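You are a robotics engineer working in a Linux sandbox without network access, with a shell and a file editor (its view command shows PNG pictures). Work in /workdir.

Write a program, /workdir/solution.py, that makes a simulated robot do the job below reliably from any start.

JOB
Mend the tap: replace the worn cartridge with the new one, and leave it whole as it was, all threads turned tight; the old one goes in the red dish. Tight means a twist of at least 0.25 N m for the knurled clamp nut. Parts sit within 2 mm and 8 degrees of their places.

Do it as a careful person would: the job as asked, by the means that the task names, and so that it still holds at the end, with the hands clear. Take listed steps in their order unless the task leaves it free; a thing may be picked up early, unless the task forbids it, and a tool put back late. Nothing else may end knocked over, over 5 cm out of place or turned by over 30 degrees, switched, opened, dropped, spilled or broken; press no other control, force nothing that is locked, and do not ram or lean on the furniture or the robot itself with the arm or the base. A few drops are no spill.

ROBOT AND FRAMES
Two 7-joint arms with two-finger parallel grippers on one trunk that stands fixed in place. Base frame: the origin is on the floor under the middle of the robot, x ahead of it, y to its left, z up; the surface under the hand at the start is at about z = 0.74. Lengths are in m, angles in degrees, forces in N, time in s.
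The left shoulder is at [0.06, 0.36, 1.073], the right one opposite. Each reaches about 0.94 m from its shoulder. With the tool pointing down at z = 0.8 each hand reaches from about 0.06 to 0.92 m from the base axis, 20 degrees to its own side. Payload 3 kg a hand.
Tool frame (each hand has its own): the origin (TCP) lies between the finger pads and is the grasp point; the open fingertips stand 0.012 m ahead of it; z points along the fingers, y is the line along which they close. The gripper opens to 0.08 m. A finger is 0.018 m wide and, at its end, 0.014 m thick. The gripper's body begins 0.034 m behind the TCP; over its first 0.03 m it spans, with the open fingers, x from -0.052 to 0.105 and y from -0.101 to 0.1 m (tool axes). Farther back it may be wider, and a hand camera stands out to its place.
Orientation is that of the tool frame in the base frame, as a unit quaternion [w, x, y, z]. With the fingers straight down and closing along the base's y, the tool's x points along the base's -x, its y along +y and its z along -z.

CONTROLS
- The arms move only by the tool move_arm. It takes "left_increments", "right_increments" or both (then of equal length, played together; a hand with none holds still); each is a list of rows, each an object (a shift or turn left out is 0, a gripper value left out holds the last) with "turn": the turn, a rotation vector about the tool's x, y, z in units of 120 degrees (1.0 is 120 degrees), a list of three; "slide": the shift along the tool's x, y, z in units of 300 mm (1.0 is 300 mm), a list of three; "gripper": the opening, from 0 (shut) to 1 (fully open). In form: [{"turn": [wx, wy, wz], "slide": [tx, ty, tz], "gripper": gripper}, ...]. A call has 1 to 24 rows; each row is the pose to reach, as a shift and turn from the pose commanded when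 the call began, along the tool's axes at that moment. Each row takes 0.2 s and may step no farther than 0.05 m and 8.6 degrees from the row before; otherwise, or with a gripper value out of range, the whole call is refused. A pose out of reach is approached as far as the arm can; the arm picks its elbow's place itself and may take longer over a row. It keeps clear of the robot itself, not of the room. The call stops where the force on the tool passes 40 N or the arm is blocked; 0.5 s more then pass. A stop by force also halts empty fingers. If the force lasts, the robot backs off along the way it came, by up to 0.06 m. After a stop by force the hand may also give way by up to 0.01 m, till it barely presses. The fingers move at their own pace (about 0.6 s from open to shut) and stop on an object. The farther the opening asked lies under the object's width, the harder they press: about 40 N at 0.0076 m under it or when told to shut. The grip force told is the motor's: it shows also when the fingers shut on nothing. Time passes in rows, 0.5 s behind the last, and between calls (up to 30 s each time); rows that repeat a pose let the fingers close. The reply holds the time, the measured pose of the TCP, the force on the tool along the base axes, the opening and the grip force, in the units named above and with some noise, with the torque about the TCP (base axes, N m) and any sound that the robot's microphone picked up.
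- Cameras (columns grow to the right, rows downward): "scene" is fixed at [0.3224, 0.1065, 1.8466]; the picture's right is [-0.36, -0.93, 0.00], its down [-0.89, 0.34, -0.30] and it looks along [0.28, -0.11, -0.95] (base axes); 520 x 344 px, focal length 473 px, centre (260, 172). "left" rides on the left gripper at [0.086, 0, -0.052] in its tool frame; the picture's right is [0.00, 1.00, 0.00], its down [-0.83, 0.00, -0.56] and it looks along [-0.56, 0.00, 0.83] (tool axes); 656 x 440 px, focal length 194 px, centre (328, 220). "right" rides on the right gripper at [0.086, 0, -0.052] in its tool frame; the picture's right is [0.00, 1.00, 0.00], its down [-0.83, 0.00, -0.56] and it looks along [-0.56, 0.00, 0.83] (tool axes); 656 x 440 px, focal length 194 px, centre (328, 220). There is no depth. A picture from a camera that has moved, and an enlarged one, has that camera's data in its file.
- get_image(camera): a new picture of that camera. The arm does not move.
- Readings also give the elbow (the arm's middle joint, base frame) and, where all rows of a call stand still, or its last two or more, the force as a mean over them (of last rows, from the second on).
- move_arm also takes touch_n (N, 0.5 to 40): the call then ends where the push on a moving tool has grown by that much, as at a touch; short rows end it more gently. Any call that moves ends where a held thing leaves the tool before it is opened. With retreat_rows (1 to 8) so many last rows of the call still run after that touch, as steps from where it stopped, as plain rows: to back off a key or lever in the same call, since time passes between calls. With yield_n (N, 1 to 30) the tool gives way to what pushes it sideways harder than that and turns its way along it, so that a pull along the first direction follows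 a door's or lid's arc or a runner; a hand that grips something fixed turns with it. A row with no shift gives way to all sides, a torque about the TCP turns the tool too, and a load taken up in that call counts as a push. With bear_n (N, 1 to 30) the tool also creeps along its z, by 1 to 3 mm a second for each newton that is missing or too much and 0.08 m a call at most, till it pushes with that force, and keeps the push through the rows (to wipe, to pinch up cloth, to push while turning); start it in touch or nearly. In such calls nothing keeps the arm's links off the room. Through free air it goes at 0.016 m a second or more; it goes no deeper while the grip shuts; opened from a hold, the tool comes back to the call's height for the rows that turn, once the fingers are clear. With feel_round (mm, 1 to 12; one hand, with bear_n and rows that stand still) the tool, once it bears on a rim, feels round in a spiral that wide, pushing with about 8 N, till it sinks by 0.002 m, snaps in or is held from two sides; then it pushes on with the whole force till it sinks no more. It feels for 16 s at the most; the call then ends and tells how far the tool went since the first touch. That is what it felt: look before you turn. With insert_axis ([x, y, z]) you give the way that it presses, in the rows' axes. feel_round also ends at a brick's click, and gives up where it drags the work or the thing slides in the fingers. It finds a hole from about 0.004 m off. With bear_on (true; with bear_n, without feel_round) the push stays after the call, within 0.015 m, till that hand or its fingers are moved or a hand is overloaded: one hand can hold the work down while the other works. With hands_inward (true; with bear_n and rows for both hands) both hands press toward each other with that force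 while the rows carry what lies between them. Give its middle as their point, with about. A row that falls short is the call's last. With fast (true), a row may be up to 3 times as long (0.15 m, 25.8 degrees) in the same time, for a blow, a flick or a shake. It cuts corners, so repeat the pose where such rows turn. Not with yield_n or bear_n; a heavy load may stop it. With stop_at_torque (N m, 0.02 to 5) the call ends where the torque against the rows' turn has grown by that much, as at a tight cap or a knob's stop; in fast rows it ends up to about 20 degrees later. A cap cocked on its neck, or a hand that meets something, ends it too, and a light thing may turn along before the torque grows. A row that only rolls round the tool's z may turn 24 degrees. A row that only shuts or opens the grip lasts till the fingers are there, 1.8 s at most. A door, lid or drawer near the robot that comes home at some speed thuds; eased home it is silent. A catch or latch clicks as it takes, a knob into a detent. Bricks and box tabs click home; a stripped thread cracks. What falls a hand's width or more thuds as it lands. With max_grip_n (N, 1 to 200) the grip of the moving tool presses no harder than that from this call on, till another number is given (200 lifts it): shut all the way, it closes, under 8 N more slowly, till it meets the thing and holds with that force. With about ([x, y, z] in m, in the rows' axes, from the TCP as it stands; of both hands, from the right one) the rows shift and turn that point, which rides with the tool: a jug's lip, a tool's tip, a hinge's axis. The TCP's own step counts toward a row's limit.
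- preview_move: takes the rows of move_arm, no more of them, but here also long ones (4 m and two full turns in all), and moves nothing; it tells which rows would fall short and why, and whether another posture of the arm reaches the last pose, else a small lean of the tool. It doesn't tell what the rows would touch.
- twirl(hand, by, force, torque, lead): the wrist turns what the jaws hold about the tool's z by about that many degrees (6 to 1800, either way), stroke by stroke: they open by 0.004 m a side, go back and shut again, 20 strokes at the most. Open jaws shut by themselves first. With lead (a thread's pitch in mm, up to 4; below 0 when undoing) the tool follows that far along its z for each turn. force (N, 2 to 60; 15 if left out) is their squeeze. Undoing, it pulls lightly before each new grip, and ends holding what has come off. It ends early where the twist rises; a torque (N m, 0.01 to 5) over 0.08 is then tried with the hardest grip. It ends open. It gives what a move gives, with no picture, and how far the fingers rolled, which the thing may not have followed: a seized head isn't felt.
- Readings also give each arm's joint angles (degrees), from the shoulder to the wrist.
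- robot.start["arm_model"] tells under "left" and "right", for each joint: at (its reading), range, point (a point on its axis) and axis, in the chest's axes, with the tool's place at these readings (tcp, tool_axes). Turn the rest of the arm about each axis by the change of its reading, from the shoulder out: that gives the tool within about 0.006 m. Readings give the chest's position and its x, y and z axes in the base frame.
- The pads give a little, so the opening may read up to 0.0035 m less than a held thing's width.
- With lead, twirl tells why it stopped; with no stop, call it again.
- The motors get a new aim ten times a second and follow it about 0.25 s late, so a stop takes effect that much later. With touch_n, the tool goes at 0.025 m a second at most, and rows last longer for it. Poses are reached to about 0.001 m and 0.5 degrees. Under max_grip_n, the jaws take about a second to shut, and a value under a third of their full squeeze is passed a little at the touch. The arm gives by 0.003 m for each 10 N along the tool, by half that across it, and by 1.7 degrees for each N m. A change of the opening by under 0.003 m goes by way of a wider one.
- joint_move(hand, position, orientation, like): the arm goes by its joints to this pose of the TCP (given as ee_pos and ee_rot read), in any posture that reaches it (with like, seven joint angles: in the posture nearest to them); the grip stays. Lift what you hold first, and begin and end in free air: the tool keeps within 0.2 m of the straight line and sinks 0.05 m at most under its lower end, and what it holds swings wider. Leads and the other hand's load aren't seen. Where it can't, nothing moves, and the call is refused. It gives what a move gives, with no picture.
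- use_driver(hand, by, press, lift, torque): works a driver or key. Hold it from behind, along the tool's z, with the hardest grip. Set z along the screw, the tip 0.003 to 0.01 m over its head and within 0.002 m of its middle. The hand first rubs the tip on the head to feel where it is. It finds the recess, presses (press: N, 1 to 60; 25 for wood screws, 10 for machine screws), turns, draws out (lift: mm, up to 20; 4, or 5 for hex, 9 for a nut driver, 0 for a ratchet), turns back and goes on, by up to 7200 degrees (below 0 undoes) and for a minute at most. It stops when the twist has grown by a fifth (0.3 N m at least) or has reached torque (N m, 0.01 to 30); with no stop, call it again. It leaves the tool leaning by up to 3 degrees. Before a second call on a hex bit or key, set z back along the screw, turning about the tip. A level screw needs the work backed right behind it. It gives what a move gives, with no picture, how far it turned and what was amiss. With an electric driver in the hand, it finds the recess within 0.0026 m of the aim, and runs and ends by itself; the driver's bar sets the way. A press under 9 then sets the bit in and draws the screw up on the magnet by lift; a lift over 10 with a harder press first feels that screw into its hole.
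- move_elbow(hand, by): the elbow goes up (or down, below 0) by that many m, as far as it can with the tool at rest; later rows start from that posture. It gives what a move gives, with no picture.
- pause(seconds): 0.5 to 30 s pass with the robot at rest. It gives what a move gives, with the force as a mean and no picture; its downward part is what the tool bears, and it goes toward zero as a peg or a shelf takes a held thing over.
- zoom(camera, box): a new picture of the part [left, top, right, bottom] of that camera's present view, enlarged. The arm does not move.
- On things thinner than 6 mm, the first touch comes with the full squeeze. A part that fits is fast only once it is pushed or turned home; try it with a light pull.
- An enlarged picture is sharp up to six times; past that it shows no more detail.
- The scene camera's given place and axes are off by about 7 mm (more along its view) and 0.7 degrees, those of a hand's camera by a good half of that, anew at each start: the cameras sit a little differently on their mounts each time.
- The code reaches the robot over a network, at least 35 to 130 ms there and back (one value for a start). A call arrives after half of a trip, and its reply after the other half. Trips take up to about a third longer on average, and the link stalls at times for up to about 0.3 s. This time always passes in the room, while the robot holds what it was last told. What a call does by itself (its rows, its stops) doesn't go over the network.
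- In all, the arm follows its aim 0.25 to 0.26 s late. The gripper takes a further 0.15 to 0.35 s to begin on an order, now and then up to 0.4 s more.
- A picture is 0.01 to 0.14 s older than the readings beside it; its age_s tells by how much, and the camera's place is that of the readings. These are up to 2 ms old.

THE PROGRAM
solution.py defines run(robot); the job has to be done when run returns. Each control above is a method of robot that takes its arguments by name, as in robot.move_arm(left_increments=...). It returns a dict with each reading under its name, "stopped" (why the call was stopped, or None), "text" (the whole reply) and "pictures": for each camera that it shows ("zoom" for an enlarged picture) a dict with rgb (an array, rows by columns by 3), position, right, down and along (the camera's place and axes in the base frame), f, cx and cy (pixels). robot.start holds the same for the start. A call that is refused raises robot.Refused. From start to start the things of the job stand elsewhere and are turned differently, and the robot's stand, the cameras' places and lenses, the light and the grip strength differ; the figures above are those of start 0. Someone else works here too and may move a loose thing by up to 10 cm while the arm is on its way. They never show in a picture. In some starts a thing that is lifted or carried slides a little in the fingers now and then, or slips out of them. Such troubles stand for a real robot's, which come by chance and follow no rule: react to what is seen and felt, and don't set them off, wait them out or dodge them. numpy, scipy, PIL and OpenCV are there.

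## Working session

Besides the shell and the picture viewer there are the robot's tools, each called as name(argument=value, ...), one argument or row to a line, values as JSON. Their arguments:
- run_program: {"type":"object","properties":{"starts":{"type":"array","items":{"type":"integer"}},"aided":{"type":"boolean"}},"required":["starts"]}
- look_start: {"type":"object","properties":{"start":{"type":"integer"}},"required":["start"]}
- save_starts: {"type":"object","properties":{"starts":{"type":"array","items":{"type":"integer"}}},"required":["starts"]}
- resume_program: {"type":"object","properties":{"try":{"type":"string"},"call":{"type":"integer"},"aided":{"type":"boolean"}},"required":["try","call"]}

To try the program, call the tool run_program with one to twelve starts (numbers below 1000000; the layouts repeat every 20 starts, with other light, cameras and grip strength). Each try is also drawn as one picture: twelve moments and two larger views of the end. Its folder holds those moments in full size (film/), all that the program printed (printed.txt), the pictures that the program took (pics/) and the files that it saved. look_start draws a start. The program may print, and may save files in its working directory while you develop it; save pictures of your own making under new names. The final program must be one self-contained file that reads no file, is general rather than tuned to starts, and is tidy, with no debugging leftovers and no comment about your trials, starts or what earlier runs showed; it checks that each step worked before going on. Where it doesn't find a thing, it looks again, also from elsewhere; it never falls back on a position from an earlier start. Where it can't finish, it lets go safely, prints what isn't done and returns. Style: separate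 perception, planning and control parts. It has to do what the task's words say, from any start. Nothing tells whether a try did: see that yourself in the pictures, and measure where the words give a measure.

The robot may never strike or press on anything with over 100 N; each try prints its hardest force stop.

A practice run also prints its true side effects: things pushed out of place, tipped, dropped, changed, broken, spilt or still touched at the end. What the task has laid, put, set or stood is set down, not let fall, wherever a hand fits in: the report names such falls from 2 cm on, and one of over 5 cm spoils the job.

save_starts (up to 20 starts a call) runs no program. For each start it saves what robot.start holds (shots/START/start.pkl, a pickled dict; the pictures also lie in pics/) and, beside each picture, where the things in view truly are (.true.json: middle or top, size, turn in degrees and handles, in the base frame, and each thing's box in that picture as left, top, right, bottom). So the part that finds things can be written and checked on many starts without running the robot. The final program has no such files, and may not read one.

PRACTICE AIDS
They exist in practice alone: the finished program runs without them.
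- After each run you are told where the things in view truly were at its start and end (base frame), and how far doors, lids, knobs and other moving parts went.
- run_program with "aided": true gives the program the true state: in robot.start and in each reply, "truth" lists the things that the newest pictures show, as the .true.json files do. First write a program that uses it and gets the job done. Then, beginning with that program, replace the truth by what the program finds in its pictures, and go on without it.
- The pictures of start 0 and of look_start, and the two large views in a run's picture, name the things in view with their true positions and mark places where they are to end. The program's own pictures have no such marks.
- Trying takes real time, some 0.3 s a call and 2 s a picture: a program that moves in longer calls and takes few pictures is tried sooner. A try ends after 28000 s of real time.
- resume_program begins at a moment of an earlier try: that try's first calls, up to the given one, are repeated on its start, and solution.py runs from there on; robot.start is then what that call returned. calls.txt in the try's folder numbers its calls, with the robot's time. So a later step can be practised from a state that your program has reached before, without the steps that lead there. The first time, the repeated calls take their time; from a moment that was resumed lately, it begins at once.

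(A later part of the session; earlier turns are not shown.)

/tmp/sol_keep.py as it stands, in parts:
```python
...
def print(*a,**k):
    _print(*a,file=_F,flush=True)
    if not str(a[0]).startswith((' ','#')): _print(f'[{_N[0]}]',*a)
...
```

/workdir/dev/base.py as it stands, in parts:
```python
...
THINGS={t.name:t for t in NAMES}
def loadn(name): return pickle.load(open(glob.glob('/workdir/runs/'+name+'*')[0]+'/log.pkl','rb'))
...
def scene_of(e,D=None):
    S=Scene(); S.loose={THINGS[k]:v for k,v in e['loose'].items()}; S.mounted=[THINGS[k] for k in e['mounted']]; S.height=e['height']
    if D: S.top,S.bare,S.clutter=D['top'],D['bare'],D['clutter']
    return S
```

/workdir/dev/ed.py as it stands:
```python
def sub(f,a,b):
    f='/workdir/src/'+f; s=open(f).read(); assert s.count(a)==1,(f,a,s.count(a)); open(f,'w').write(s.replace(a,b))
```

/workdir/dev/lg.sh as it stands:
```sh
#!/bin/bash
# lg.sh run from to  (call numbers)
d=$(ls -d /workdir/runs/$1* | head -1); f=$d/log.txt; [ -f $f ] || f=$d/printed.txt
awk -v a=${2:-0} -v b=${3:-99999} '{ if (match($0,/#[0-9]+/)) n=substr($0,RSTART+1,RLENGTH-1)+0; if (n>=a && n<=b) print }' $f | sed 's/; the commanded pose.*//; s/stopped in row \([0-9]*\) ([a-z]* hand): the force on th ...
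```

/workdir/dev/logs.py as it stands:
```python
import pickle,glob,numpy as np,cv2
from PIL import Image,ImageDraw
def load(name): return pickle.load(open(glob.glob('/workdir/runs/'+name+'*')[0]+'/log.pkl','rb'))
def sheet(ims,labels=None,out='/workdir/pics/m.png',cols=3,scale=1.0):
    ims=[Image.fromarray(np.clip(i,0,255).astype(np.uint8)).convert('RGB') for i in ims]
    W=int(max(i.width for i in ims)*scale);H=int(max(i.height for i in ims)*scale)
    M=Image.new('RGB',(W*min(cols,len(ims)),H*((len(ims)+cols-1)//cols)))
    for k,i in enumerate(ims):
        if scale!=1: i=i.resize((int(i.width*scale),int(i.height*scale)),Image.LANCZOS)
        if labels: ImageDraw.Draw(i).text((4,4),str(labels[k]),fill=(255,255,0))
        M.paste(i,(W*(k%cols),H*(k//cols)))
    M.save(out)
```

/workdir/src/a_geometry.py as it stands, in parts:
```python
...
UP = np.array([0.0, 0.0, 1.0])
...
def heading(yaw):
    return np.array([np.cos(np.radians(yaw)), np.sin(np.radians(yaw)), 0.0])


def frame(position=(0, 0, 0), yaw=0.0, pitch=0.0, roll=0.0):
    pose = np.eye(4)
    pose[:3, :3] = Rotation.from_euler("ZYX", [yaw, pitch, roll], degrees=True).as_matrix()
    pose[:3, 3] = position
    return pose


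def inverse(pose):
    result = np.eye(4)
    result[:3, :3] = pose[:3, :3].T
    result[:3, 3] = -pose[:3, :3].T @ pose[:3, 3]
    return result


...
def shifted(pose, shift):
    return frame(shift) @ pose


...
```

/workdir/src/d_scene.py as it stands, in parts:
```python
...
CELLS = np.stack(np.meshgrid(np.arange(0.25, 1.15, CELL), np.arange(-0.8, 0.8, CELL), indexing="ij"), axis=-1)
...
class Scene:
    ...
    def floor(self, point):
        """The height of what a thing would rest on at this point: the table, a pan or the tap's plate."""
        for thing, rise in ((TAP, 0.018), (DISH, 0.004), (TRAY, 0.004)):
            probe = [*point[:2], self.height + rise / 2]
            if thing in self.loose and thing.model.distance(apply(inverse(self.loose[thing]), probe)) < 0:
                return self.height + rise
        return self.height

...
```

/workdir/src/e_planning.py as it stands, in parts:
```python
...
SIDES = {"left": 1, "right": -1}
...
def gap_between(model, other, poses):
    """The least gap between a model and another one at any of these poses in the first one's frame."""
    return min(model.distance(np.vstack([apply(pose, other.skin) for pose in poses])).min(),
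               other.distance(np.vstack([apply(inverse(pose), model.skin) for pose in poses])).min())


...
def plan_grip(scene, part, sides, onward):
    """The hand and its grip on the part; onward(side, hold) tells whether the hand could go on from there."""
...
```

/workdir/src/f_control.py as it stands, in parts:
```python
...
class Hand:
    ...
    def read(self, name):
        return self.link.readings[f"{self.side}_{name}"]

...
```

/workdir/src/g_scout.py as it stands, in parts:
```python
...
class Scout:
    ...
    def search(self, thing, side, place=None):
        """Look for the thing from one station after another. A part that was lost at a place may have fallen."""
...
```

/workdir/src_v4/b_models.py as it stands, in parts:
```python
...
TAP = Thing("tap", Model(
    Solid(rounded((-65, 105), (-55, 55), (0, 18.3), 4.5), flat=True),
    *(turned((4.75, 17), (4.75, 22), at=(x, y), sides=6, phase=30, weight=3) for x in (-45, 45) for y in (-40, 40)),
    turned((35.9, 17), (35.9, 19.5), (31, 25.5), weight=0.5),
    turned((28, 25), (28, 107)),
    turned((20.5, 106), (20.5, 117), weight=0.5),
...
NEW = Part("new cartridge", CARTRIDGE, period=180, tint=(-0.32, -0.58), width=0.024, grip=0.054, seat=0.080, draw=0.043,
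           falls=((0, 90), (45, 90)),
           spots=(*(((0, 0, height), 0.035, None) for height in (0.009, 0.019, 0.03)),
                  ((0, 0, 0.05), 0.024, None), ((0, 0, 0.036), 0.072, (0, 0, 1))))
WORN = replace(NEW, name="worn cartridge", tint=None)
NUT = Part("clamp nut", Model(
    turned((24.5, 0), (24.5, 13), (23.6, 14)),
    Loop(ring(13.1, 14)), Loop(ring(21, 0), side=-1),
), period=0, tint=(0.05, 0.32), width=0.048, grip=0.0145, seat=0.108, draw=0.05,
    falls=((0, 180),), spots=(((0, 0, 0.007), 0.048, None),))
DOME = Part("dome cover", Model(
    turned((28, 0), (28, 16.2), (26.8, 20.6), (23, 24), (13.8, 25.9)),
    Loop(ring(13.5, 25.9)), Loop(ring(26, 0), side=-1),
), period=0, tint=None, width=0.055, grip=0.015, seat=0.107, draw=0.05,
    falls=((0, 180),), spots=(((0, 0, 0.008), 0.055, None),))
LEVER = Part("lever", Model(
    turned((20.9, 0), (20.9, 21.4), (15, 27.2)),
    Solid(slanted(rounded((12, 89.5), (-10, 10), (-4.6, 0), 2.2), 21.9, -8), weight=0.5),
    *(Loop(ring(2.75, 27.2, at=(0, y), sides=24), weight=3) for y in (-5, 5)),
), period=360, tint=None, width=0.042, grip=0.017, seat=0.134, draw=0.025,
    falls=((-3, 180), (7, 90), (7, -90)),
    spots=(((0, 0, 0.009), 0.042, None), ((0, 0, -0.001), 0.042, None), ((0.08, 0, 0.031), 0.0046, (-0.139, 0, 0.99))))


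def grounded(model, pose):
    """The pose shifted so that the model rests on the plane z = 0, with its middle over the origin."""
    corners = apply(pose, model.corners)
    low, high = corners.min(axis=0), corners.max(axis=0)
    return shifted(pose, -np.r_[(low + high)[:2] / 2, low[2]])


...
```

```bash
cd /workdir && grep -l "" runs/0{3,4,5}*/log.txt | wc -l; grep -B1 -E "set_fingers.*w=0.07.*pop" runs/0*/log.txt | sed 's/  */ /g' | cut -c1-200; echo; grep -c "it is not fast" runs/0*/printed.txt | grep -v ":0"; echo; python - <<'EOF'
import glob,re
for f in sorted(glob.glob('/workdir/runs/05*/log.txt'))+sorted(glob.glob('/workdir/runs/04*/log.txt')):
    L=open(f).read().split('\n'); on=False
    for i,l in enumerate(L):
        if "fit ['lever']" in l: on=True
        if on and "['bear_n']" in l:
            print(f.split('/')[-2], re.search(r'F=\[[^]]*\] Tz=\S+',l).group(0), re.search(r'p=\[[^]]*\]',l).group(0), 'POP' if 'pop' in L[i+1] else '')
EOF
```

```text
84
runs/040_start58/log.txt- #291 t=766 r play ['touch_n'] p=[0.5797, -0.0255, 0.8907] F=[1.0, -0.8, -1.0] Tz=-0.01 w=0.0419 g=27.7 snap stopped in row 13 (right hand): the force on the tool changed by a
runs/040_start58/log.txt: #292 t=767 r set_fingers [] p=[0.5799, -0.0251, 0.8918] F=[-0.1, -0.8, 0.7] Tz=-0.03 w=0.0717 g=0.1 pop 
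--
runs/054_start95/log.txt- #217 t=602 r play ['bear_n'] p=[0.7154, -0.0498, 0.8903] F=[-3.6, -2.2, 7.0] Tz=0.01 w=0.0417 g=36.2 
runs/054_start95/log.txt: #218 t=604 r set_fingers [] p=[0.7154, -0.0498, 0.8903] F=[-0.1, -0.2, 1.0] Tz=-0.01 w=0.0717 g=0.0 pop 
--
runs/054_start95/log.txt- #233 t=631 r play ['bear_n'] p=[0.7167, -0.0478, 0.8911] F=[-4.0, -1.7, 7.7] Tz=-0.02 w=0.042 g=37.6 
runs/054_start95/log.txt: #234 t=633 r set_fingers [] p=[0.7167, -0.0478, 0.8911] F=[-0.6, -0.2, -0.2] Tz=0.01 w=0.0719 g=0.0 pop 
--
runs/054_start95/log.txt- #252 t=664 r play ['bear_n'] p=[0.7168, -0.0477, 0.8899] F=[-3.1, -1.9, 8.3] Tz=0.0 w=0.042 g=36.8 
runs/054_start95/log.txt: #253 t=666 r set_fingers [] p=[0.7168, -0.0478, 0.8899] F=[0.3, 0.3, -0.7] Tz=-0.03 w=0.0718 g=0.1 pop 

runs/054_start95/printed.txt:3

051_start73 F=[-2.2, -0.9, 7.0] Tz=0.03 p=[0.5806, -0.1043, 0.8902] 
051_start74 F=[-2.2, 1.4, 7.3] Tz=0.02 p=[0.6676, 0.0744, 0.9007] 
051_start76 F=[-2.7, 1.8, 6.1] Tz=-0.01 p=[0.5463, 0.0253, 0.8908] 
051_start78 F=[-1.4, 1.3, 9.0] Tz=-0.01 p=[0.5791, -0.0243, 0.8924] 
051_start79 F=[-1.2, 2.7, 6.6] Tz=0.03 p=[0.451, 0.0168, 0.8898] 
051_start80 F=[-4.8, 0.4, 7.9] Tz=-0.06 p=[0.6243, -0.0454, 0.8916] 
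051_start81 F=[-2.3, -1.8, 6.8] Tz=0.0 p=[0.5156, -0.1211, 0.8909] 
051_start82 F=[-3.3, 1.1, 7.1] Tz=0.01 p=[0.6958, 0.0169, 0.8909] 
051_start83 F=[-3.1, -2.1, 8.5] Tz=0.02 p=[0.6219, -0.0152, 0.8901] 
051_start84 F=[-1.5, -0.9, 6.1] Tz=0.0 p=[0.5833, -0.1063, 0.8897] 
053_start77 F=[-1.7, 1.6, 7.2] Tz=0.01 p=[0.6413, -0.0734, 0.8983] 
054_start85 F=[-2.5, -2.0, 7.1] Tz=-0.01 p=[0.4428, -0.0172, 0.8908] 
054_start86 F=[-2.9, -0.6, 6.6] Tz=-0.01 p=[0.6062, -0.1136, 0.891] 
054_start87 F=[-3.1, 1.5, 7.4] Tz=-0.02 p=[0.5621, 0.0114, 0.8905] 
054_start88 F=[-1.6, -0.7, 8.7] Tz=0.01 p=[0.6164, -0.1263, 0.8908] 
054_start89 F=[-3.3, -1.5, 8.4] Tz=0.01 p=[0.6753, -0.072, 0.891] 
054_start90 F=[-2.6, -0.2, 7.9] Tz=0.03 p=[0.715, -0.089, 0.8905] 
054_start92 F=[0.5, 2.4, 6.8] Tz=-0.03 p=[0.498, -0.0053, 0.8899] 
054_start93 F=[-2.8, 1.5, 8.7] Tz=0.0 p=[0.5807, -0.1047, 0.8904] 
054_start94 F=[-2.8, 0.9, 7.3] Tz=-0.01 p=[0.6673, 0.0753, 0.8909] 
054_start95 F=[-3.6, -2.2, 7.0] Tz=0.01 p=[0.7154, -0.0498, 0.8903] POP
054_start95 F=[-4.0, -1.7, 7.7] Tz=-0.02 p=[0.7167, -0.0478, 0.8911] POP
054_start95 F=[-3.1, -1.9, 8.3] Tz=0.0 p=[0.7168, -0.0477, 0.8899] POP
054_start95 F=[0.3, -0.7, 9.4] Tz=-0.02 p=[0.7166, -0.0479, 0.8911] 
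054_start96 F=[-0.5, -0.6, 7.1] Tz=0.0 p=[0.5465, 0.026, 0.8905] 
043_start61 F=[-1.8, -1.3, 6.9] Tz=0.04 p=[0.5157, -0.1212, 0.8906] 
043_start62 F=[-1.8, 1.7, 8.0] Tz=-0.04 p=[0.6958, 0.0167, 0.8902] 
043_start63 F=[-2.8, -2.2, 9.0] Tz=0.02 p=[0.6222, -0.0142, 0.8918] 
043_start64 F=[-2.0, -0.7, 6.3] Tz=0.03 p=[0.5829, -0.1073, 0.8914] 
043_start65 F=[-1.9, -2.1, 7.3] Tz=-0.01 p=[0.4428, -0.0172, 0.8927] 
043_start66 F=[-0.3, -1.1, 9.4] Tz=0.07 p=[0.6064, -0.1123, 0.8906] 
043_start67 F=[-1.9, -0.1, 7.6] Tz=0.01 p=[0.5621, 0.0115, 0.8903] 
043_start68 F=[-2.6, -0.2, 6.4] Tz=0.0 p=[0.6169, -0.126, 0.8898] 
043_start69 F=[-2.5, -0.7, 8.2] Tz=-0.01 p=[0.6752, -0.0721, 0.8916] 
043_start70 F=[-2.6, -1.0, 8.2] Tz=0.01 p=[0.7161, -0.0869, 0.8898] 
043_start71 F=[-3.1, 1.4, 8.3] Tz=0.0 p=[0.6271, 0.0524, 0.8906] 
043_start72 F=[-2.0, -2.0, 9.7] Tz=0.03 p=[0.4984, -0.0063, 0.8897] 
```

```bash
cd /workdir && dev/lg.sh 054_start88 135 190 200; echo ------; dev/lg.sh 054_start87 125 230 200
```

```text
 #136 fit_held1 new cartridge s=0.36 p=[ 0.6145 -0.1265 0.8691] yaw=48.7 tilt=0.3 change [ 0. -0. 0.] [-0. 0. -0.8] hold [-0.3 -0.2 53.8] err [ 0.6 -0.3 -0.6] tyaw 42.0
 #137 t=366 r play ['touch_n'] p=[0.6156, -0.1267, 0.8976] F=[-0.4, -0.5, -0.7] Tz=0.01 w=0.0239 g=27.8 TOUCH11
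 #138 fit_held1 new cartridge s=0.33 p=[ 0.6157 -0.1267 0.8438] yaw=48.1 tilt=0.2 change [ 0. -0. 0.] [ 0. -0. 0.2] hold [-0.3 -0.2 53.8] err [0.8 0.2 0. ] tyaw 42.0
 #139 t=371 r play ['bear_n', 'feel_round'] p=[0.616, -0.1266, 0.8765] F=[-0.3, 0.0, 0.8] Tz=0.0 w=0.0239 g=27.8 stopped in row 3 (right hand): it sank and bears again, or is held from two sides
 #140 fit_held1 new cartridge s=0.29 p=[ 0.6162 -0.1269 0.8228] yaw=50.0 tilt=0.2 change [ 0. -0.1 -0.1] [ 0. 0. -1.7] hold [-0.3 -0.3 53.7] err [0.2 0.2 0. ] tyaw 42.0 ttilt 1
 #141 t=378 r play ['bear_n', 'feel_round'] p=[0.6152, -0.1278, 0.8767] F=[1.2, 1.2, -0.2] Tz=-0.02 w=0.0239 g=27.2 stopped in row 3 (right hand): it sank and bears again, or is held from two sides
 #142 t=379 r play ['bear_n'] p=[0.6157, -0.1278, 0.8765] F=[0.3, 0.2, 7.9] Tz=-0.01 w=0.0239 g=27.8 
 #143 fit_held1 new cartridge s=0.28 p=[ 0.6166 -0.1277 0.8229] yaw=50.7 tilt=0.7 change [ 0. 0. -0.1] [ 0. -0. 0.2] hold [-0.3 -0.3 53.6] err [ 0.2 -0.9 0.1] tyaw 43.0 ttilt 1
#143 t=379 seat [] ['right']
 #146 fit_again1 tap s=0.47 p=[ 0.6151 -0.1271 0.7398] yaw=-132.0 err [ 0. -0.2 0.3] tyaw -132.0
 #148 fit_held1 new cartridge s=0.37 p=[ 0.6147 -0.127 0.8686] yaw=48.0 tilt=0.4 change [0. 0.2 0. ] [-0.2 -0. -0.2] hold [-0.3 -0.1 53.7] err [ 0.5 -0.2 -0.2] tyaw 40.0 ttilt 1
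 #149 t=392 r play ['touch_n'] p=[0.615, -0.1273, 0.8842] F=[1.1, 0.1, -0.4] Tz=0.0 w=0.0239 g=28.0 TOUCH15
 #150 fit_held1 new cartridge s=0.32 p=[ 0.6153 -0.1274 0.8304] yaw=46.1 tilt=0.1 change [0. 0.1 0.2] [-0.1 0. 1.9] hold [-0.3 -0. 53.8] err [ 0.2 -0.4 -0.4] tyaw 40.0
 #151 t=401 r play ['bear_n', 'feel_round'] p=[0.6143, -0.1271, 0.8767] F=[1.7, 1.7, -0.3] Tz=0.03 w=0.0239 g=27.7 stopped in row 3 (right hand): it sank and bears again, or is held from two sides
 #152 fit_held1 new cartridge s=0.28 p=[ 0.6148 -0.1271 0.8227] yaw=42.2 tilt=0.3 change [0. 0.2 0.2] [-0.1 0. 4.2] hold [-0.3 0.2 54. ] err [-0.4 -0.2 -0. ] tyaw 41.0 ttilt 2
 #153 t=410 r play ['bear_n', 'feel_round'] p=[0.6145, -0.1272, 0.8766] F=[1.6, 1.4, -0.1] Tz=0.0 w=0.0239 g=28.2 stopped in row 3 (right hand): it sank and bears again, or is held from two sides
 #154 t=411 r play ['bear_n'] p=[0.6151, -0.1272, 0.8765] F=[-0.5, -0.9, 8.3] Tz=-0.02 w=0.0239 g=28.0 
 #155 fit_held1 new cartridge s=0.28 p=[ 0.616 -0.1273 0.8229] yaw=49.0 tilt=0.7 change [ 0. -0.1 -0.3] [ 0. 0. -5.8] hold [-0.3 0.1 53.7] err [ 0.6 -0.4 0.1] tyaw 42.0
#155 t=411 park [] ['right']
 #159 fit_held1 new cartridge s=0.36 p=[ 0.71 -0.2198 0.7795] yaw=156.6 tilt=0.2 change [ 0. -0. -0.1] [ 0.1 -0. 3.6] hold [-0.3 0. 53.5] err [-0. 0.1 -0.3] tyaw 153.0 ttilt 1
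 #160 t=425 r play ['touch_n'] p=[0.7101, -0.2217, 0.8033] F=[0.1, 1.0, -0.4] Tz=0.0 w=0.0239 g=27.9 
 #161 t=427 r play ['touch_n'] p=[0.7104, -0.2213, 0.794] F=[0.1, 0.3, -0.6] Tz=0.01 w=0.0239 g=28.1 TOUCH6
 #162 t=428 r set_fingers [] p=[0.7104, -0.2213, 0.794] F=[-0.2, -0.2, 0.3] Tz=-0.01 w=0.0539 g=0.1 
 #164 fit_again1 new cartridge s=0.41 p=[ 0.7102 -0.2219 0.7398] yaw=156.3 err [ 0.2 0.1 -0.9] tyaw 156.0
Trying to fit the new cartridge: it does not go onto its seat.
#164 t=431 fit ['new cartridge'] []
#164 t=431 pick ['new cartridge'] []
 #166 fit_again1 new cartridge s=0.44 p=[ 0.7102 -0.2217 0.7398] yaw=156.3 err [ 0.2 0.3 -0.9] tyaw 156.0
 #168 fit_again1 new cartridge s=0.39 p=[ 0.7106 -0.2217 0.7398] yaw=156.4 err [ 0.6 0.3 -0.9] tyaw 156.0
 #170 t=446 r play ['touch_n'] p=[0.7108, -0.2224, 0.7935] F=[-0.2, -1.2, 1.2] Tz=-0.01 w=0.0539 g=0.0 
 #171 t=447 r set_fingers [] p=[0.7109, -0.2224, 0.7934] F=[-0.1, -0.3, 0.1] Tz=0.02 w=0.0238 g=28.2 
 #172 t=449 r play ['touch_n'] p=[0.7114, -0.2223, 0.8127] F=[0.8, 0.6, 0.2] Tz=0.0 w=0.0238 g=27.8 
#173 t=451 seat [] ['right']
 #175 fit_again1 tap s=0.45 p=[ 0.6152 -0.1271 0.7398] yaw=-132.2 err [ 0. -0.2 0.3] tyaw -132.0
 #177 fit_held1 new cartridge s=0.35 p=[ 0.6152 -0.126 0.8699] yaw=-132.0 tilt=0.3 change [ 0. -0.1 -0.4] [ 0.1 -0. -0.3] hold [ 0.3 -0.1 53.3] err [0. 0.1 0.2] tyaw -133.0 ttilt 1
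 #178 t=464 r play ['touch_n'] p=[0.6155, -0.1269, 0.8735] F=[0.2, 0.6, 0.5] Tz=0.02 w=0.0238 g=27.7 TOUCH19
 #179 t=465 r play ['bear_n'] p=[0.6155, -0.1266, 0.8733] F=[-3.2, -1.2, 7.4] Tz=0.02 w=0.0238 g=27.9 
 #180 t=466 r set_fingers [] p=[0.6153, -0.1268, 0.8733] F=[0.2, -0.1, -0.1] Tz=0.0 w=0.0538 g=0.1 
 #181 fit_on_tap1 new cartridge s=0.35 p=[ 0.615 -0.1274 0.8205] yaw=-131.3 tilt=0.4 gap [-0.2 -0.2 0.7] err [ 0.2 -0.4 -0.2] tyaw -133.0
#183 t=470 fit ['clamp nut'] []
#183 t=470 pick ['clamp nut'] []
 #185 fit_again1 clamp nut s=0.47 p=[ 0.579 -0.5007 0.7398] yaw=-160.0 err [ 0. 0.3 -0.2] tyaw -159.0
 #187 fit_again1 clamp nut s=0.47 p=[ 0.5793 -0.5008 0.7398] yaw=-160.0 err [ 0.3 0.2 -0.2] tyaw -159.0
 #189 t=481 r play ['touch_n'] p=[0.5785, -0.5001, 0.755] F=[0.2, 0.9, 0.7] Tz=-0.03 w=0.0779 g=0.1 
 #190 t=482 r set_fingers [] p=[0.5785, -0.5001, 0.7547] F=[-0.4, 0.4, 0.0] Tz=-0.01 w=0.0469 g=25.5 
------
 #126 fit_again1 new cartridge s=0.36 p=[0.5135 0.3616 0.7394] yaw=53.3 err [-0.5 -0.4 -1.4] tyaw -127.0
 #128 t=346 l play ['touch_n'] p=[0.5132, 0.3618, 0.7926] F=[0.5, 0.9, 0.2] Tz=0.02 w=0.054 g=0.1 
 #129 t=347 l set_fingers [] p=[0.5132, 0.3619, 0.7925] F=[-0.7, -0.1, -0.7] Tz=0.02 w=0.0235 g=21.3 
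 #130 t=349 l play ['touch_n'] p=[0.5135, 0.3623, 0.8132] F=[-0.4, -0.6, -0.2] Tz=-0.01 w=0.0235 g=21.2 
#131 t=351 seat [] ['left']
 #132 t=353 l play [] p=[0.5425, 0.1519, 0.9642] F=[0.3, -3.0, -0.7] Tz=0.02 w=0.0149 g=0.1 thud stopped in row 7 (left hand): the held thing left the tool
 #133 t=354 l set_fingers [] p=[0.5424, 0.1556, 0.9641] F=[-0.3, -0.5, 0.0] Tz=0.01 w=0.054 g=0.0 
Trying to fit the new cartridge: the new cartridge slipped out of the fingers.
#133 t=354 fit ['new cartridge'] []
#133 t=354 pick ['new cartridge'] []
 #136 fit_around1 new cartridge s=0.32 p=[0.497 0.3098 0.7569] yaw=-91.7 tilt=90.0 err [ 0.8 0.9 -1.1] tyaw -92.0 ttilt 90
 #143 fit_around3 new cartridge s=0.34 p=[0.4964 0.3094 0.7569] yaw=-92.2 tilt=90.0 err [ 0.2 0.8 -1.1] tyaw -92.0 ttilt 90
 #143 fit_askew3 new cartridge s=0.40 p=[0.4963 0.3093 0.7563] yaw=-92.4 tilt=89.6 err [ 0.1 0.7 -1.4] tyaw -92.0 ttilt 90
 #145 fit_again1 new cartridge s=0.50 p=[0.4967 0.3088 0.7563] yaw=-92.3 tilt=89.6 err [ 0.5 0.1 -1.4] tyaw -92.0 ttilt 90
 #147 fit_again1 new cartridge s=0.36 p=[0.4954 0.3092 0.7563] yaw=-92.4 tilt=89.6 err [-0.8 0.6 -1.4] tyaw -92.0 ttilt 90
 #149 t=405 l play ['touch_n'] p=[0.4858, 0.3087, 0.7552] F=[-0.9, -0.2, 0.9] Tz=0.03 w=0.0529 g=0.1 
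 #150 t=406 l set_fingers [] p=[0.4858, 0.3087, 0.7552] F=[0.0, 0.6, 0.1] Tz=-0.01 w=0.0338 g=24.7 
 #151 t=409 l play ['touch_n'] p=[0.4866, 0.309, 0.7753] F=[-0.1, -0.2, -1.4] Tz=-0.01 w=0.0338 g=24.0 
#152 t=411 hand_over [] ['left']
 #155 t=419 l joint_move ['hand', 'position', 'orientation', 'like'] p=[0.5196, 0.2505, 1.15] F=[0.3, -1.4, -1.1] Tz=0.02 w=0.0338 g=24.6 [12.7, -15.5, 0.7, 123.8, 0.1, 72.0, 12.9]
 #156 fit_held1 new cartridge s=0.53 p=[0.5111 0.2505 1.1517] yaw=89.5 tilt=90.8 change [-1.1 0. -0.6] [0. 1. 0.8] hold [ 8.5 -0. -1.7] err [ 1.4 -0. -0.7] tyaw 89.0 ttilt 90
 #157 t=426 l joint_move ['hand', 'position', 'orientation', 'like'] p=[0.5202, -0.0004, 1.0689] F=[0.4, 0.3, -1.1] Tz=-0.02 w=0.0338 g=24.9 [35.3, -0.7, -4.1, 127.4, 60.3, 44.1, -100.9]
 #158 t=430 r joint_move ['hand', 'position', 'orientation', 'like'] p=[0.5193, -0.095, 1.1658] F=[0.2, -0.7, 0.4] Tz=-0.03 w=0.054 g=0.1 [22.0, -13.6, -3.0, 127.8, 49.9, 59.2, -104.6]
 #161 t=435 r play ['touch_n'] p=[0.5199, -0.0287, 1.1014] F=[0.3, -0.1, -0.6] Tz=-0.02 w=0.054 g=0.1 
 #162 t=436 r set_fingers [] p=[0.5199, -0.0287, 1.1014] F=[-0.2, 0.3, 0.9] Tz=-0.03 w=0.0242 g=22.4 
 #163 t=437 l set_fingers [] p=[0.5202, -0.0003, 1.0691] F=[0.4, 0.1, 0.0] Tz=0.01 w=0.0531 g=0.1 
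 #166 t=444 l joint_move ['hand', 'position', 'orientation', 'like'] p=[0.5205, 0.2501, 1.1501] F=[1.0, 0.4, -0.2] Tz=0.02 w=0.0531 g=0.1 [12.8, -15.6, 0.6, 123.9, 0.0, 71.6, 13.4]
 #167 t=447 r joint_move ['hand', 'position', 'orientation', 'like'] p=[0.5204, -0.2501, 1.1504] F=[-0.5, 0.3, -0.3] Tz=0.02 w=0.0238 g=22.3 [12.4, -15.5, 0.9, 123.8, 0.3, 71.7, 13.1]
#167 t=447 seat [] ['right']
 #170 fit_again1 tap s=0.43 p=[0.5619 0.0113 0.7394] yaw=-62.2 err [-0.5 0.4 -0.1] tyaw -62.0
 #172 fit_held1 new cartridge s=0.34 p=[0.5626 0.0117 0.8673] yaw=-56.5 tilt=0.1 change [0. 0.2 0.2] [ 0.1 -0. -5.5] hold [ 0.7 0.4 53.7] err [-0.5 0.8 -0.4] tyaw -68.0 ttilt 1
 #174 fit_held1 new cartridge s=0.33 p=[0.5618 0.0113 0.8679] yaw=-61.4 tilt=0.1 change [ 0. -0. 0.] [ 0. -0. -0.8] hold [ 0.7 0.3 53.7] err [-0.3 0.4 0.2] tyaw -74.0 ttilt 1
 #175 t=462 r play ['touch_n'] p=[0.5624, 0.0112, 0.9097] F=[-0.4, 1.5, 0.3] Tz=0.01 w=0.0238 g=22.0 TOUCH7
 #176 fit_held1 new cartridge s=0.34 p=[0.5619 0.0108 0.856 ] yaw=-61.4 tilt=0.1 change [ 0. -0.1 0. ] [ 0.1 0. -0. ] hold [ 0.7 0.2 53.7] err [-0.1 -0.1 0.2] tyaw -74.0 ttilt 1
 #177 t=468 r play ['bear_n', 'feel_round'] p=[0.5628, 0.0125, 0.8768] F=[-1.3, 0.0, 1.2] Tz=0.03 w=0.0238 g=22.1 stopped in row 3 (right hand): it sank and bears again, or is held from two sides
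 #178 fit_held1 new cartridge s=0.27 p=[0.5619 0.012 0.823 ] yaw=-62.6 tilt=0.4 change [ 0. -0. 0.1] [ 0.1 -0. 1. ] hold [ 0.7 0.2 53.8] err [0.1 0.2 0.2] tyaw -75.0 ttilt 1
 #179 t=474 r play ['bear_n', 'feel_round'] p=[0.5616, 0.0111, 0.877] F=[-0.2, 0.7, 0.4] Tz=0.0 w=0.0238 g=21.6 stopped in row 3 (right hand): it sank and bears again, or is held from two sides
 #180 t=475 r play ['bear_n'] p=[0.5622, 0.0113, 0.8766] F=[-0.3, 1.3, 8.1] Tz=0.01 w=0.0237 g=21.3 
 #181 fit_held1 new cartridge s=0.27 p=[0.5621 0.0114 0.8229] yaw=-62.6 tilt=0.6 change [ 0. 0. -0.1] [ 0. -0. -0.] hold [ 0.7 0.2 53.7] err [-0.2 -0.8 0.2] tyaw -75.0 ttilt 1
#181 t=475 seat [] ['right']
 #184 fit_again1 tap s=0.46 p=[0.5622 0.0113 0.7394] yaw=-62.1 err [-0.2 0.4 -0.1] tyaw -62.0
 #186 fit_held1 new cartridge s=0.36 p=[0.5632 0.0138 0.8683] yaw=-62.7 tilt=2.4 change [-2.3 -0.1 -0. ] [ 0. -2.7 0.5] hold [-1.7 0.1 53.7] err [ 0.3 0.5 -0.5] tyaw -76.0 ttilt 2
 #188 fit_held1 new cartridge s=0.34 p=[0.5622 0.0119 0.8678] yaw=-61.8 tilt=0.2 change [ 0. 0. -0.] [-0. -0. -0.4] hold [-1.7 0.1 53.7] err [0.2 0.7 0.1] tyaw -75.0
 #189 t=491 r play ['touch_n'] p=[0.5627, 0.0121, 0.8768] F=[-0.9, 0.2, -0.1] Tz=-0.01 w=0.0238 g=21.9 TOUCH17
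 #190 fit_held1 new cartridge s=0.26 p=[0.562 0.012 0.8231] yaw=-62.7 tilt=0.3 change [0. 0.1 0.1] [-0.1 -0. 0.8] hold [-1.7 0.2 53.7] err [0.1 0.8 0.3] tyaw -75.0
 #191 t=498 r play ['bear_n', 'feel_round'] p=[0.5618, 0.0112, 0.8769] F=[1.9, 0.9, 0.8] Tz=-0.01 w=0.0237 g=21.2 stopped in row 3 (right hand): it sank and bears again, or is held from two sides
 #192 fit_held1 new cartridge s=0.25 p=[0.5617 0.0113 0.823 ] yaw=-63.4 tilt=0.8 change [ 0. -0.1 0.1] [0.1 0. 0.4] hold [-1.7 0.1 53.8] err [-0.7 -0. -0.7] tyaw -76.0 ttilt 2
 #193 t=508 r play ['bear_n', 'feel_round'] p=[0.5633, 0.0125, 0.8765] F=[-1.1, 0.7, 0.5] Tz=0.02 w=0.0237 g=21.5 stopped in row 3 (right hand): it sank and bears again, or is held from two sides
 #194 t=509 r play ['bear_n'] p=[0.5633, 0.0126, 0.8764] F=[-3.5, -1.7, 8.7] Tz=0.03 w=0.0237 g=21.4 
 #195 fit_held1 new cartridge s=0.25 p=[0.5624 0.0124 0.8228] yaw=-63.4 tilt=0.4 change [ 0. 0.3 -0.3] [-0.3 -0. 0.8] hold [-1.7 0.3 53.5] err [0.6 0.2 0.1] tyaw -78.0 ttilt 1
#195 t=509 park [] ['right']
 #199 fit_held1 new cartridge s=0.34 p=[ 0.5816 -0.4004 0.7798] yaw=-80.7 tilt=0.2 change [ 0. 0.1 -0.1] [-0. -0. 0.6] hold [-1.7 0.4 53.5] err [0.4 0.6 0. ] tyaw -95.0 ttilt 1
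 #200 t=522 r play ['touch_n'] p=[0.5802, -0.3999, 0.8033] F=[0.6, 0.0, -0.2] Tz=-0.02 w=0.0237 g=21.9 
 #201 t=524 r play ['touch_n'] p=[0.5811, -0.3999, 0.7936] F=[0.2, 0.3, 0.5] Tz=0.0 w=0.0237 g=21.7 TOUCH7
 #202 t=525 r set_fingers [] p=[0.581, -0.3999, 0.7936] F=[0.5, 0.4, 0.8] Tz=0.0 w=0.0536 g=0.0 
 #204 fit_again1 new cartridge s=0.36 p=[ 0.5798 -0.4008 0.7394] yaw=-94.3 err [-0.2 0.2 -1.4] tyaw -94.0
Trying to fit the new cartridge: it does not go onto its seat.
#204 t=527 fit ['new cartridge'] []
#204 t=527 pick ['new cartridge'] []
 #206 fit_again1 new cartridge s=0.37 p=[ 0.58 -0.4008 0.7394] yaw=-94.2 err [-0. 0.2 -1.4] tyaw -94.0
 #208 fit_again1 new cartridge s=0.39 p=[ 0.5795 -0.4 0.7394] yaw=-94.2 err [-0.5 1. -1.4] tyaw -94.0
 #210 t=539 r play ['touch_n'] p=[0.5792, -0.4001, 0.7928] F=[-0.5, 0.5, 0.3] Tz=-0.02 w=0.0536 g=0.0 
 #211 t=540 r set_fingers [] p=[0.5792, -0.4001, 0.7928] F=[0.1, -0.5, 0.4] Tz=-0.02 w=0.0241 g=22.6 
 #212 t=542 r play ['touch_n'] p=[0.5801, -0.3991, 0.8119] F=[0.0, -0.1, -0.6] Tz=0.0 w=0.0241 g=23.2 
#213 t=544 seat [] ['right']
 #215 t=549 r joint_move ['hand', 'position', 'orientation', 'like'] p=[0.562, 0.0111, 0.964] F=[0.1, 0.4, 0.0] Tz=0.02 w=0.0241 g=23.6 [33.4, 19.5, 3.3, 108.7, -1.5, 51.8, -80.2]
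 #216 fit_again1 tap s=0.46 p=[0.5619 0.0115 0.7394] yaw=-62.3 err [-0.6 0.6 -0.1] tyaw -62.0
 #218 fit_held1 new cartridge s=0.40 p=[0.562 0.0116 0.8695] yaw=-62.5 tilt=0.8 change [ 0.5 0.1 -1.3] [ 0.2 -0.8 0.1] hold [ 0.4 0.2 52.1] err [ 0.1 -0.8 0.7] tyaw -62.0
 #219 t=558 r play ['touch_n'] p=[0.5617, 0.012, 0.8729] F=[0.2, -1.3, 0.0] Tz=0.02 w=0.0241 g=22.8 TOUCH19
 #220 t=559 r play ['bear_n'] p=[0.562, 0.0123, 0.8728] F=[-2.1, -1.4, 7.3] Tz=0.01 w=0.0241 g=23.1 
 #221 t=561 r set_fingers [] p=[0.5619, 0.0123, 0.8729] F=[0.3, 0.1, 0.2] Tz=0.01 w=0.0541 g=0.0 
 #222 fit_on_tap1 new cartridge s=0.38 p=[0.5622 0.0109 0.8209] yaw=-62.5 tilt=0.2 gap [ 0.3 -0.6 1.5] err [ 0.2 -0.2 0.1] tyaw -62.0
#224 t=565 fit ['clamp nut'] []
#224 t=565 pick ['clamp nut'] []
 #227 fit_again1 clamp nut s=0.57 p=[0.5692 0.1405 0.7394] yaw=-60.0 err [ 0.2 0.5 -0.6] tyaw -60.0
 #229 fit_again1 clamp nut s=0.55 p=[0.569 0.1399 0.7394] yaw=-60.0 err [-0. -0.1 -0.6] tyaw -60.0
```

```bash
cd /workdir/dev && cat > t44.py <<'EOF'
from base import *
import base
from multiprocessing import Pool
D=loadn('054_start91'); e=D['log'][-1]
def scene(part,rng):
    S=scene_of(e,D); d=S.top.sum(axis=0); S.walls=CELLS[0,d>d.max()/2,1][[0,-1]]; S.clutter=np.zeros((0,3))
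    S.loose={TAP:frame((rng.uniform(.45,.72),rng.uniform(-.13,.07),S.height),rng.uniform(-145,-40))}
    S.mounted={LEVER:[WORN,NUT,DOME],DOME:[WORN,NUT],NUT:[WORN],NEW:[]}[part]
    return S
def one(a):
    name,k,seed=a; part=THINGS[name]; rng=np.random.default_rng(seed); S=scene(part,rng)
    pitch,roll=[(0,0),*part.falls][k]
    while True:
        r=0.16*np.sqrt(rng.uniform()); p=S.loose[TAP][:3,3]+r*heading(rng.uniform(0,360)); p[2]=S.floor(p)
        pose=shifted(grounded(part.model,frame(yaw=rng.uniform(0,360),pitch=pitch,roll=roll)),p+0.0006*UP)
        if gap_between(TAP.model,part.model,[inverse(S.loose[TAP])@pose])>-0.0003: break
    S.loose[part]=pose; t=time.time()
    try: plan_grip(S,part,SIDES,lambda s,h:True); ok=1
    except Trouble: ok=0
    return ok,r,p[2]>S.height+.01,time.time()-t,inverse(S.loose[TAP])@pose
if __name__=='__main__':
    N=int(sys.argv[1]); out={}
    with Pool(2) as P:
        for part in (LEVER,DOME,NUT,NEW):
            if sys.argv[2:] and not any(part.name.startswith(x) for x in sys.argv[2:]): continue
            for k,f in enumerate([(0,0),*part.falls]):
                R=P.map(one,[(part.name,k,s) for s in range(N)]); out[part.name,k]=R
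                A=np.array([r[:4] for r in R],float); pl=A[:,2]>0
                print(part.name,f,'fail all %.2f'%(1-A[:,0].mean()),'plate %d/%d'%((1-A[pl,0]).sum(),pl.sum()),'table %d/%d'%((1-A[~pl,0]).sum(),(~pl).sum()),'r of fails',np.sort(A[A[:,0]==0,1]*100).round().astype(int),'t %.1f'%A[:,3].mean(),flush=True)
    pickle.dump(out,open('/tmp/t44.pkl','wb'))
EOF
time python t44.py 60
```

```text
lever (0, 0) fail all 0.05 plate 0/7 table 3/53 r of fails [ 8 10 15] t 0.3
lever (-3, 180) fail all 0.00 plate 0/4 table 0/56 r of fails [] t 5.8
lever (7, 90) fail all 0.17 plate 7/10 table 3/50 r of fails [ 5  5  6  8  8  9  9 13 13 15] t 1.2
lever (7, -90) fail all 0.17 plate 6/8 table 4/52 r of fails [ 5  6  7  9  9  9 10 13 13 14] t 1.2
dome cover (0, 0) fail all 0.10 plate 5/5 table 1/55 r of fails [ 7  8  9  9  9 13] t 0.5
dome cover (0, 180) fail all 0.10 plate 5/5 table 1/55 r of fails [ 7  8  9  9  9 13] t 5.4
clamp nut (0, 0) fail all 0.10 plate 5/5 table 1/55 r of fails [ 7  8  9  9  9 13] t 0.4
Still running in the background as job /tmp/bash_jobs.1000/2d1e97f91079 (pid 7059).
```

```bash
cd /workdir/dev && cat t40.py | head -40; python t40.py 2>&1 | tail -40
```

```text
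from base import *
import re
for d in sorted(glob.glob('/workdir/runs/0[345]*')):
    if not os.path.exists(d+'/log.pkl'): continue
    L=open(d+'/log.txt').read().split('\n')
    D=None
    for i,l in enumerate(L):
        m=re.search(r'Trying to (.*): the (.*) slipped out',l)
        if not m: continue
        D=D or pickle.load(open(d+'/log.pkl','rb'))
        prev=[x for x in L[max(0,i-4):i] if ' play ' in x or 'joint_move' in x]
        if not prev or 'path' not in D: continue
        c=int(re.search(r'#(\d+)',prev[-1])[1]); side='left' if ' l ' in prev[-1][:25] else 'right'
        P=[p for p in D['path'] if p['call']<=c]
        if len(P)<2: continue
        a,b=np.array(P[-2][side+'_ee_pos']),np.array(P[-1][side+'_ee_pos'])
        name=NAMES[THINGS[m[2]]]; E=[e for e in D['log'] if e['call']>c+1 and name in e['truth']]
        t=E[min(2,len(E)-1)]['truth'][name] if E else None
        tap=E[0]['truth']['mixer tap']['centre'] if E else None
        print(d[-11:],m[1][:4],m[2][:5],'from',a,'at',b,'land',t and np.array(t['centre']),t and t['tilt'],'run %.2f'%(flat_distance(t['centre'],b) if t else -1),'tapdist %.2f'%(flat_distance(tap,b) if E else -1),re.search(r'(thud[, thud]*)',prev[-1]) and 'thud')
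/034_start4 take lever from [ 0.583 -0.108  0.89 ] at [ 0.582 -0.108  0.915] land [ 0.572 -0.141  0.89 ] 3 run 0.03 tapdist 0.03 None
/034_start4 take dome  from [ 0.583 -0.109  0.862] at [ 0.584 -0.109  0.912] land [ 0.583 -0.108  0.859] 0 run 0.00 tapdist 0.03 None
/034_start4 take clamp from [ 0.582 -0.107  0.875] at [ 0.582 -0.107  0.894] land [ 0.582 -0.108  0.861] 0 run 0.00 tapdist 0.03 None
/034_start4 put  worn  from [ 0.618 -0.326  0.966] at [ 0.617 -0.326  0.965] land [ 0.619 -0.325  0.78 ] 0 run 0.00 tapdist 0.20 None
/034_start4 fit  new c from [0.648 0.148 0.796] at [0.649 0.148 0.815] land [ 0.552 -0.008  0.758] 90 run 0.18 tapdist 0.29 None
037_start10 put  worn  from [ 0.716 -0.09   0.935] at [ 0.723 -0.09   0.964] land [ 0.658 -0.019  0.761] 83 run 0.10 tapdist 0.03 thud
037_start12 put  worn  from [ 0.498 -0.005  0.872] at [ 0.499 -0.005  0.914] land [ 0.481 -0.018  0.877] 63 run 0.02 tapdist 0.03 None
/037_start7 put  worn  from [0.562 0.011 0.873] at [0.562 0.011 0.914] land [0.562 0.011 0.857] 0 run 0.00 tapdist 0.03 None
/037_start7 fit  new c from [0.513 0.361 0.792] at [0.513 0.362 0.812] land [0.5   0.337 0.777] 0 run 0.03 tapdist 0.38 None
038_start10 put  worn  from [ 0.715 -0.089  0.872] at [ 0.716 -0.089  0.914] land [ 0.726 -0.071  0.878] 59 run 0.02 tapdist 0.03 None
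038_start10 fit  new c from [0.656 0.114 0.796] at [0.655 0.114 0.815] land [0.674 0.141 0.78 ] 0 run 0.03 tapdist 0.23 None
038_start12 put  worn  from [ 0.499 -0.005  0.95 ] at [ 0.504 -0.005  0.98 ] land [0.44  0.124 0.758] 90 run 0.14 tapdist 0.03 thud
038_start12 fit  new c from [0.559 0.182 0.796] at [0.559 0.183 0.816] land [0.517 0.215 0.762] 90 run 0.05 tapdist 0.22 None
/038_start7 put  worn  from [0.562 0.013 0.938] at [0.567 0.012 0.968] land [0.449 0.01  0.758] 89 run 0.12 tapdist 0.03 thud
/038_start7 fit  new c from [0.513 0.361 0.791] at [0.513 0.361 0.811] land [0.529 0.379 0.758] 90 run 0.02 tapdist 0.38 None
039_start47 take clamp from [0.562 0.012 0.925] at [0.561 0.012 0.964] land [0.562 0.013 0.864] 11 run 0.00 tapdist 0.03 thud
039_start50 fit  new c from [0.655 0.114 0.815] at [0.656 0.113 0.964] land [0.589 0.148 0.762] 90 run 0.08 tapdist 0.23 thud
040_start45 take dome  from [ 0.444 -0.017  0.965] at [ 0.551 -0.359  0.963] land [ 0.549 -0.352  0.752] 0 run 0.01 tapdist 0.33 thud
040_start47 take clamp from [0.563 0.012 0.925] at [0.562 0.012 0.965] land [0.565 0.011 0.864] 20 run 0.00 tapdist 0.03 None
040_start47 fit  lever from [0.679 0.112 0.778] at [0.679 0.112 0.962] land [0.795 0.106 0.753] 175 run 0.12 tapdist 0.16 None
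040_start53 fit  clamp from [0.5   0.009 0.755] at [0.5   0.01  0.774] land [0.5   0.009 0.747] 0 run 0.00 tapdist 0.15 None
040_start54 fit  lever from [0.708 0.292 0.965] at [0.67  0.095 0.965] land [0.649 0.366 0.757] 90 run 0.27 tapdist 0.04 thud
040_start57 take lever from [ 0.641 -0.074  0.965] at [ 0.567 -0.375  0.964] land [ 0.528 -0.179  0.758] 0 run 0.20 tapdist 0.28 thud
042_start47 fit  lever from [ 0.499 -0.154  0.777] at [ 0.499 -0.154  0.952] land [ 0.213 -0.274  0.013] 175 run 0.31 tapdist 0.16 thud
043_start61 fit  dome  from [ 0.628 -0.33   0.775] at [ 0.629 -0.33   0.963] land [ 0.593 -0.328  0.752] 0 run 0.04 tapdist 0.21 thud
043_start65 put  worn  from [ 0.444 -0.017  0.917] at [ 0.444 -0.017  0.965] land [ 0.448 -0.009  0.885] 19 run 0.01 tapdist 0.03 None
051_start73 fit  clamp from [ 0.661 -0.22   0.773] at [ 0.66  -0.221  0.954] land [ 0.657 -0.234  0.747] 0 run 0.01 tapdist 0.14 None
051_start74 fit  clamp from [ 0.55  -0.029  0.774] at [ 0.549 -0.029  0.945] land [ 0.543 -0.019  0.747] 0 run 0.01 tapdist 0.16 None
051_start75 take dome  from [ 0.717 -0.049  0.964] at [ 0.555 -0.022  0.965] land [-0.315  0.607  0.012] 180 run 1.07 tapdist 0.16 thud
051_start77 fit  lever from [ 0.67  -0.48   0.777] at [ 0.668 -0.479  0.952] land [ 0.715 -0.581  0.753] 175 run 0.11 tapdist 0.38 None
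051_start84 fit  clamp from [ 0.551 -0.46   0.774] at [ 0.552 -0.461  0.95 ] land [ 0.553 -0.478  0.747] 0 run 0.02 tapdist 0.33 None
054_start87 fit  new c from [0.514 0.361 0.964] at [0.542 0.152 0.964] land [0.46  0.31  0.758] 90 run 0.18 tapdist 0.17 thud
054_start91 take lever from [0.627 0.052 0.915] at [0.627 0.052 0.965] land [ 0.639 -0.023  0.766] 90 run 0.08 tapdist 0.03 thud
054_start94 fit  clamp from [0.72  0.239 0.774] at [0.717 0.24  0.953] land [0.709 0.267 0.747] 0 run 0.03 tapdist 0.19 None
```

```bash
sleep 240; cat /tmp/bash_jobs.1000/2d1e97f91079/stdout
```

```text
lever (0, 0) fail all 0.05 plate 0/7 table 3/53 r of fails [ 8 10 15] t 0.3
lever (-3, 180) fail all 0.00 plate 0/4 table 0/56 r of fails [] t 5.8
lever (7, 90) fail all 0.17 plate 7/10 table 3/50 r of fails [ 5  5  6  8  8  9  9 13 13 15] t 1.2
lever (7, -90) fail all 0.17 plate 6/8 table 4/52 r of fails [ 5  6  7  9  9  9 10 13 13 14] t 1.2
dome cover (0, 0) fail all 0.10 plate 5/5 table 1/55 r of fails [ 7  8  9  9  9 13] t 0.5
dome cover (0, 180) fail all 0.10 plate 5/5 table 1/55 r of fails [ 7  8  9  9  9 13] t 5.4
clamp nut (0, 0) fail all 0.10 plate 5/5 table 1/55 r of fails [ 7  8  9  9  9 13] t 0.4
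clamp nut (0, 180) fail all 0.10 plate 5/5 table 1/55 r of fails [ 7  8  9  9  9 13] t 5.1
new cartridge (0, 0) fail all 0.00 plate 0/2 table 0/58 r of fails [] t 0.4
new cartridge (0, 90) fail all 0.12 plate 5/7 table 2/53 r of fails [ 7  8  9  9  9 13 13] t 5.0
```

```bash
cd /workdir/dev && kill -- -$(cat /tmp/bash_jobs.1000/2d1e97f91079/pid) 2>/dev/null; cp -r ../src ../src_v5; cat ed.py; python - <<'EOF'
from ed import *
sub('b_models.py','''    spots=(((0, 0, 0.009), 0.042, None), ((0, 0, -0.001), 0.042, None), ((0.08, 0, 0.031), 0.0046, (-0.139, 0, 0.99))))
''','''    spots=(((0, 0, 0.009), 0.042, None), ((0, 0, -0.001), 0.042, None), ((0, 0, 0.0136), 0.0272, (0, 0, 1)),
           *(((x, 0, 0.0196 + 0.1405 * x), 0.0046, (-0.139, 0, 0.99)) for x in (0.055, 0.08))))
''')
EOF
time python t44.py 60 lever
```

```text
def sub(f,a,b):
    f='/workdir/src/'+f; s=open(f).read(); assert s.count(a)==1,(f,a,s.count(a)); open(f,'w').write(s.replace(a,b))
lever (0, 0) fail all 0.05 plate 0/7 table 3/53 r of fails [ 8 10 15] t 0.3
lever (-3, 180) fail all 0.00 plate 0/4 table 0/56 r of fails [] t 5.4
lever (7, 90) fail all 0.10 plate 4/10 table 2/50 r of fails [ 5  8  8  9 13 15] t 1.5
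lever (7, -90) fail all 0.07 plate 1/8 table 3/52 r of fails [ 9 10 13 13] t 1.6
real	4m37.956s
user	8m39.138s
sys	0m0.740s
```

```bash
cd /workdir && diff -r src src_v5; cat src/a_geometry.py | sed -n 1,140p
```

```text
diff -r src/b_models.py src_v5/b_models.py
200,201c200
<     spots=(((0, 0, 0.009), 0.042, None), ((0, 0, -0.001), 0.042, None), ((0, 0, 0.0136), 0.0272, (0, 0, 1)),
<            *(((x, 0, 0.0196 + 0.1405 * x), 0.0046, (-0.139, 0, 0.99)) for x in (0.055, 0.08))))
---
>     spots=(((0, 0, 0.009), 0.042, None), ((0, 0, -0.001), 0.042, None), ((0.08, 0, 0.031), 0.0046, (-0.139, 0, 0.99))))
"""Mend the mixer tap: change the worn cartridge for the new one and fit all parts again.

Geometry and models say what the things are like, perception finds them in pictures,
planning chooses hands, grips and places, control moves the arms, and the job ties them together.
"""
import contextlib
import copy
import functools
import itertools
from dataclasses import dataclass, replace

import cv2
import numpy as np
from scipy import ndimage
from scipy.optimize import least_squares
from scipy.spatial import ConvexHull, cKDTree
from scipy.spatial.transform import Rotation

# ======================================================================================
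# Geometry: poses are 4 x 4 matrices, lengths are in m and angles in degrees
# ======================================================================================

MM = 0.001
UP = np.array([0.0, 0.0, 1.0])


class Trouble(Exception):
    """A step did not work; the text says what is amiss."""


class Refusal(Trouble):
    """A move was not begun, so everything is as it was."""


def wrap(angle, period=360):
    return (angle + period / 2) % period - period / 2


def heading(yaw):
    return np.array([np.cos(np.radians(yaw)), np.sin(np.radians(yaw)), 0.0])


def frame(position=(0, 0, 0), yaw=0.0, pitch=0.0, roll=0.0):
    pose = np.eye(4)
    pose[:3, :3] = Rotation.from_euler("ZYX", [yaw, pitch, roll], degrees=True).as_matrix()
    pose[:3, 3] = position
    return pose


def inverse(pose):
    result = np.eye(4)
    result[:3, :3] = pose[:3, :3].T
    result[:3, 3] = -pose[:3, :3].T @ pose[:3, 3]
    return result


def apply(pose, points):
    return np.asarray(points) @ pose[:3, :3].T + pose[:3, 3]


def nudged(pose, step):
    """The pose shifted by step[:3] and turned about its origin by step[3:], in the outer axes."""
    result = pose.copy()
    result[:3, :3] = Rotation.from_rotvec(step[3:], degrees=True).as_matrix() @ pose[:3, :3]
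    result[:3, 3] += step[:3]
    return result


def difference(pose, origin):
    """The step that nudges origin onto pose."""
    turn = Rotation.from_matrix(pose[:3, :3] @ origin[:3, :3].T).as_rotvec(degrees=True)
    return np.r_[pose[:3, 3] - origin[:3, 3], turn]


def shifted(pose, shift):
    return frame(shift) @ pose


def swung(pose, point, turn):
    """The pose turned about a point by a rotation vector."""
    return shifted(nudged(frame(), [0, 0, 0, *turn]) @ shifted(pose, np.negative(point)), point)


def tilted(pose, point, angles, spacing):
    """The pose tilted about the point by each of the angles, in directions so many degrees apart."""
    return [swung(pose, point, angle * heading(way)) for angle in angles for way in range(0, 360, spacing)]


def yaw_of(pose):
    return np.degrees(np.arctan2(pose[1, 0], pose[0, 0]))


def tilt_of(pose):
    return np.degrees(np.arccos(np.clip(pose[2, 2], -1, 1)))


def flat_distance(a, b):
    return np.linalg.norm(np.asarray(a)[..., :2] - np.asarray(b)[..., :2], axis=-1)


def tool_pose(position, yaw, lean=(0, 0)):
    """A hand that points down with this yaw and then leans by a level rotation vector."""
    return nudged(frame(position, yaw, pitch=180), [0, 0, 0, *lean, 0])


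def tool_angles(pose):
    """The yaw and the lean that tool_pose would need."""
    axis = np.cross(-UP, pose[:3, 2])
    sine = np.linalg.norm(axis)
    lean = axis / max(sine, 1e-9) * np.degrees(np.arctan2(sine, -pose[2, 2]))
    return yaw_of(nudged(pose, [0, 0, 0, *-lean]) @ frame(pitch=180)), lean[:2]


def is_plain(hold):
    """Whether a hand holds a part from straight above its top, as fitting it needs."""
    return tilt_of(hold) > 172


def at_height(pose, height):
    return shifted(pose, (height - pose[2, 3]) * UP)


def backed(pose, distance):
    """The hand drawn back along its fingers."""
    return pose @ frame(-distance * UP)
```

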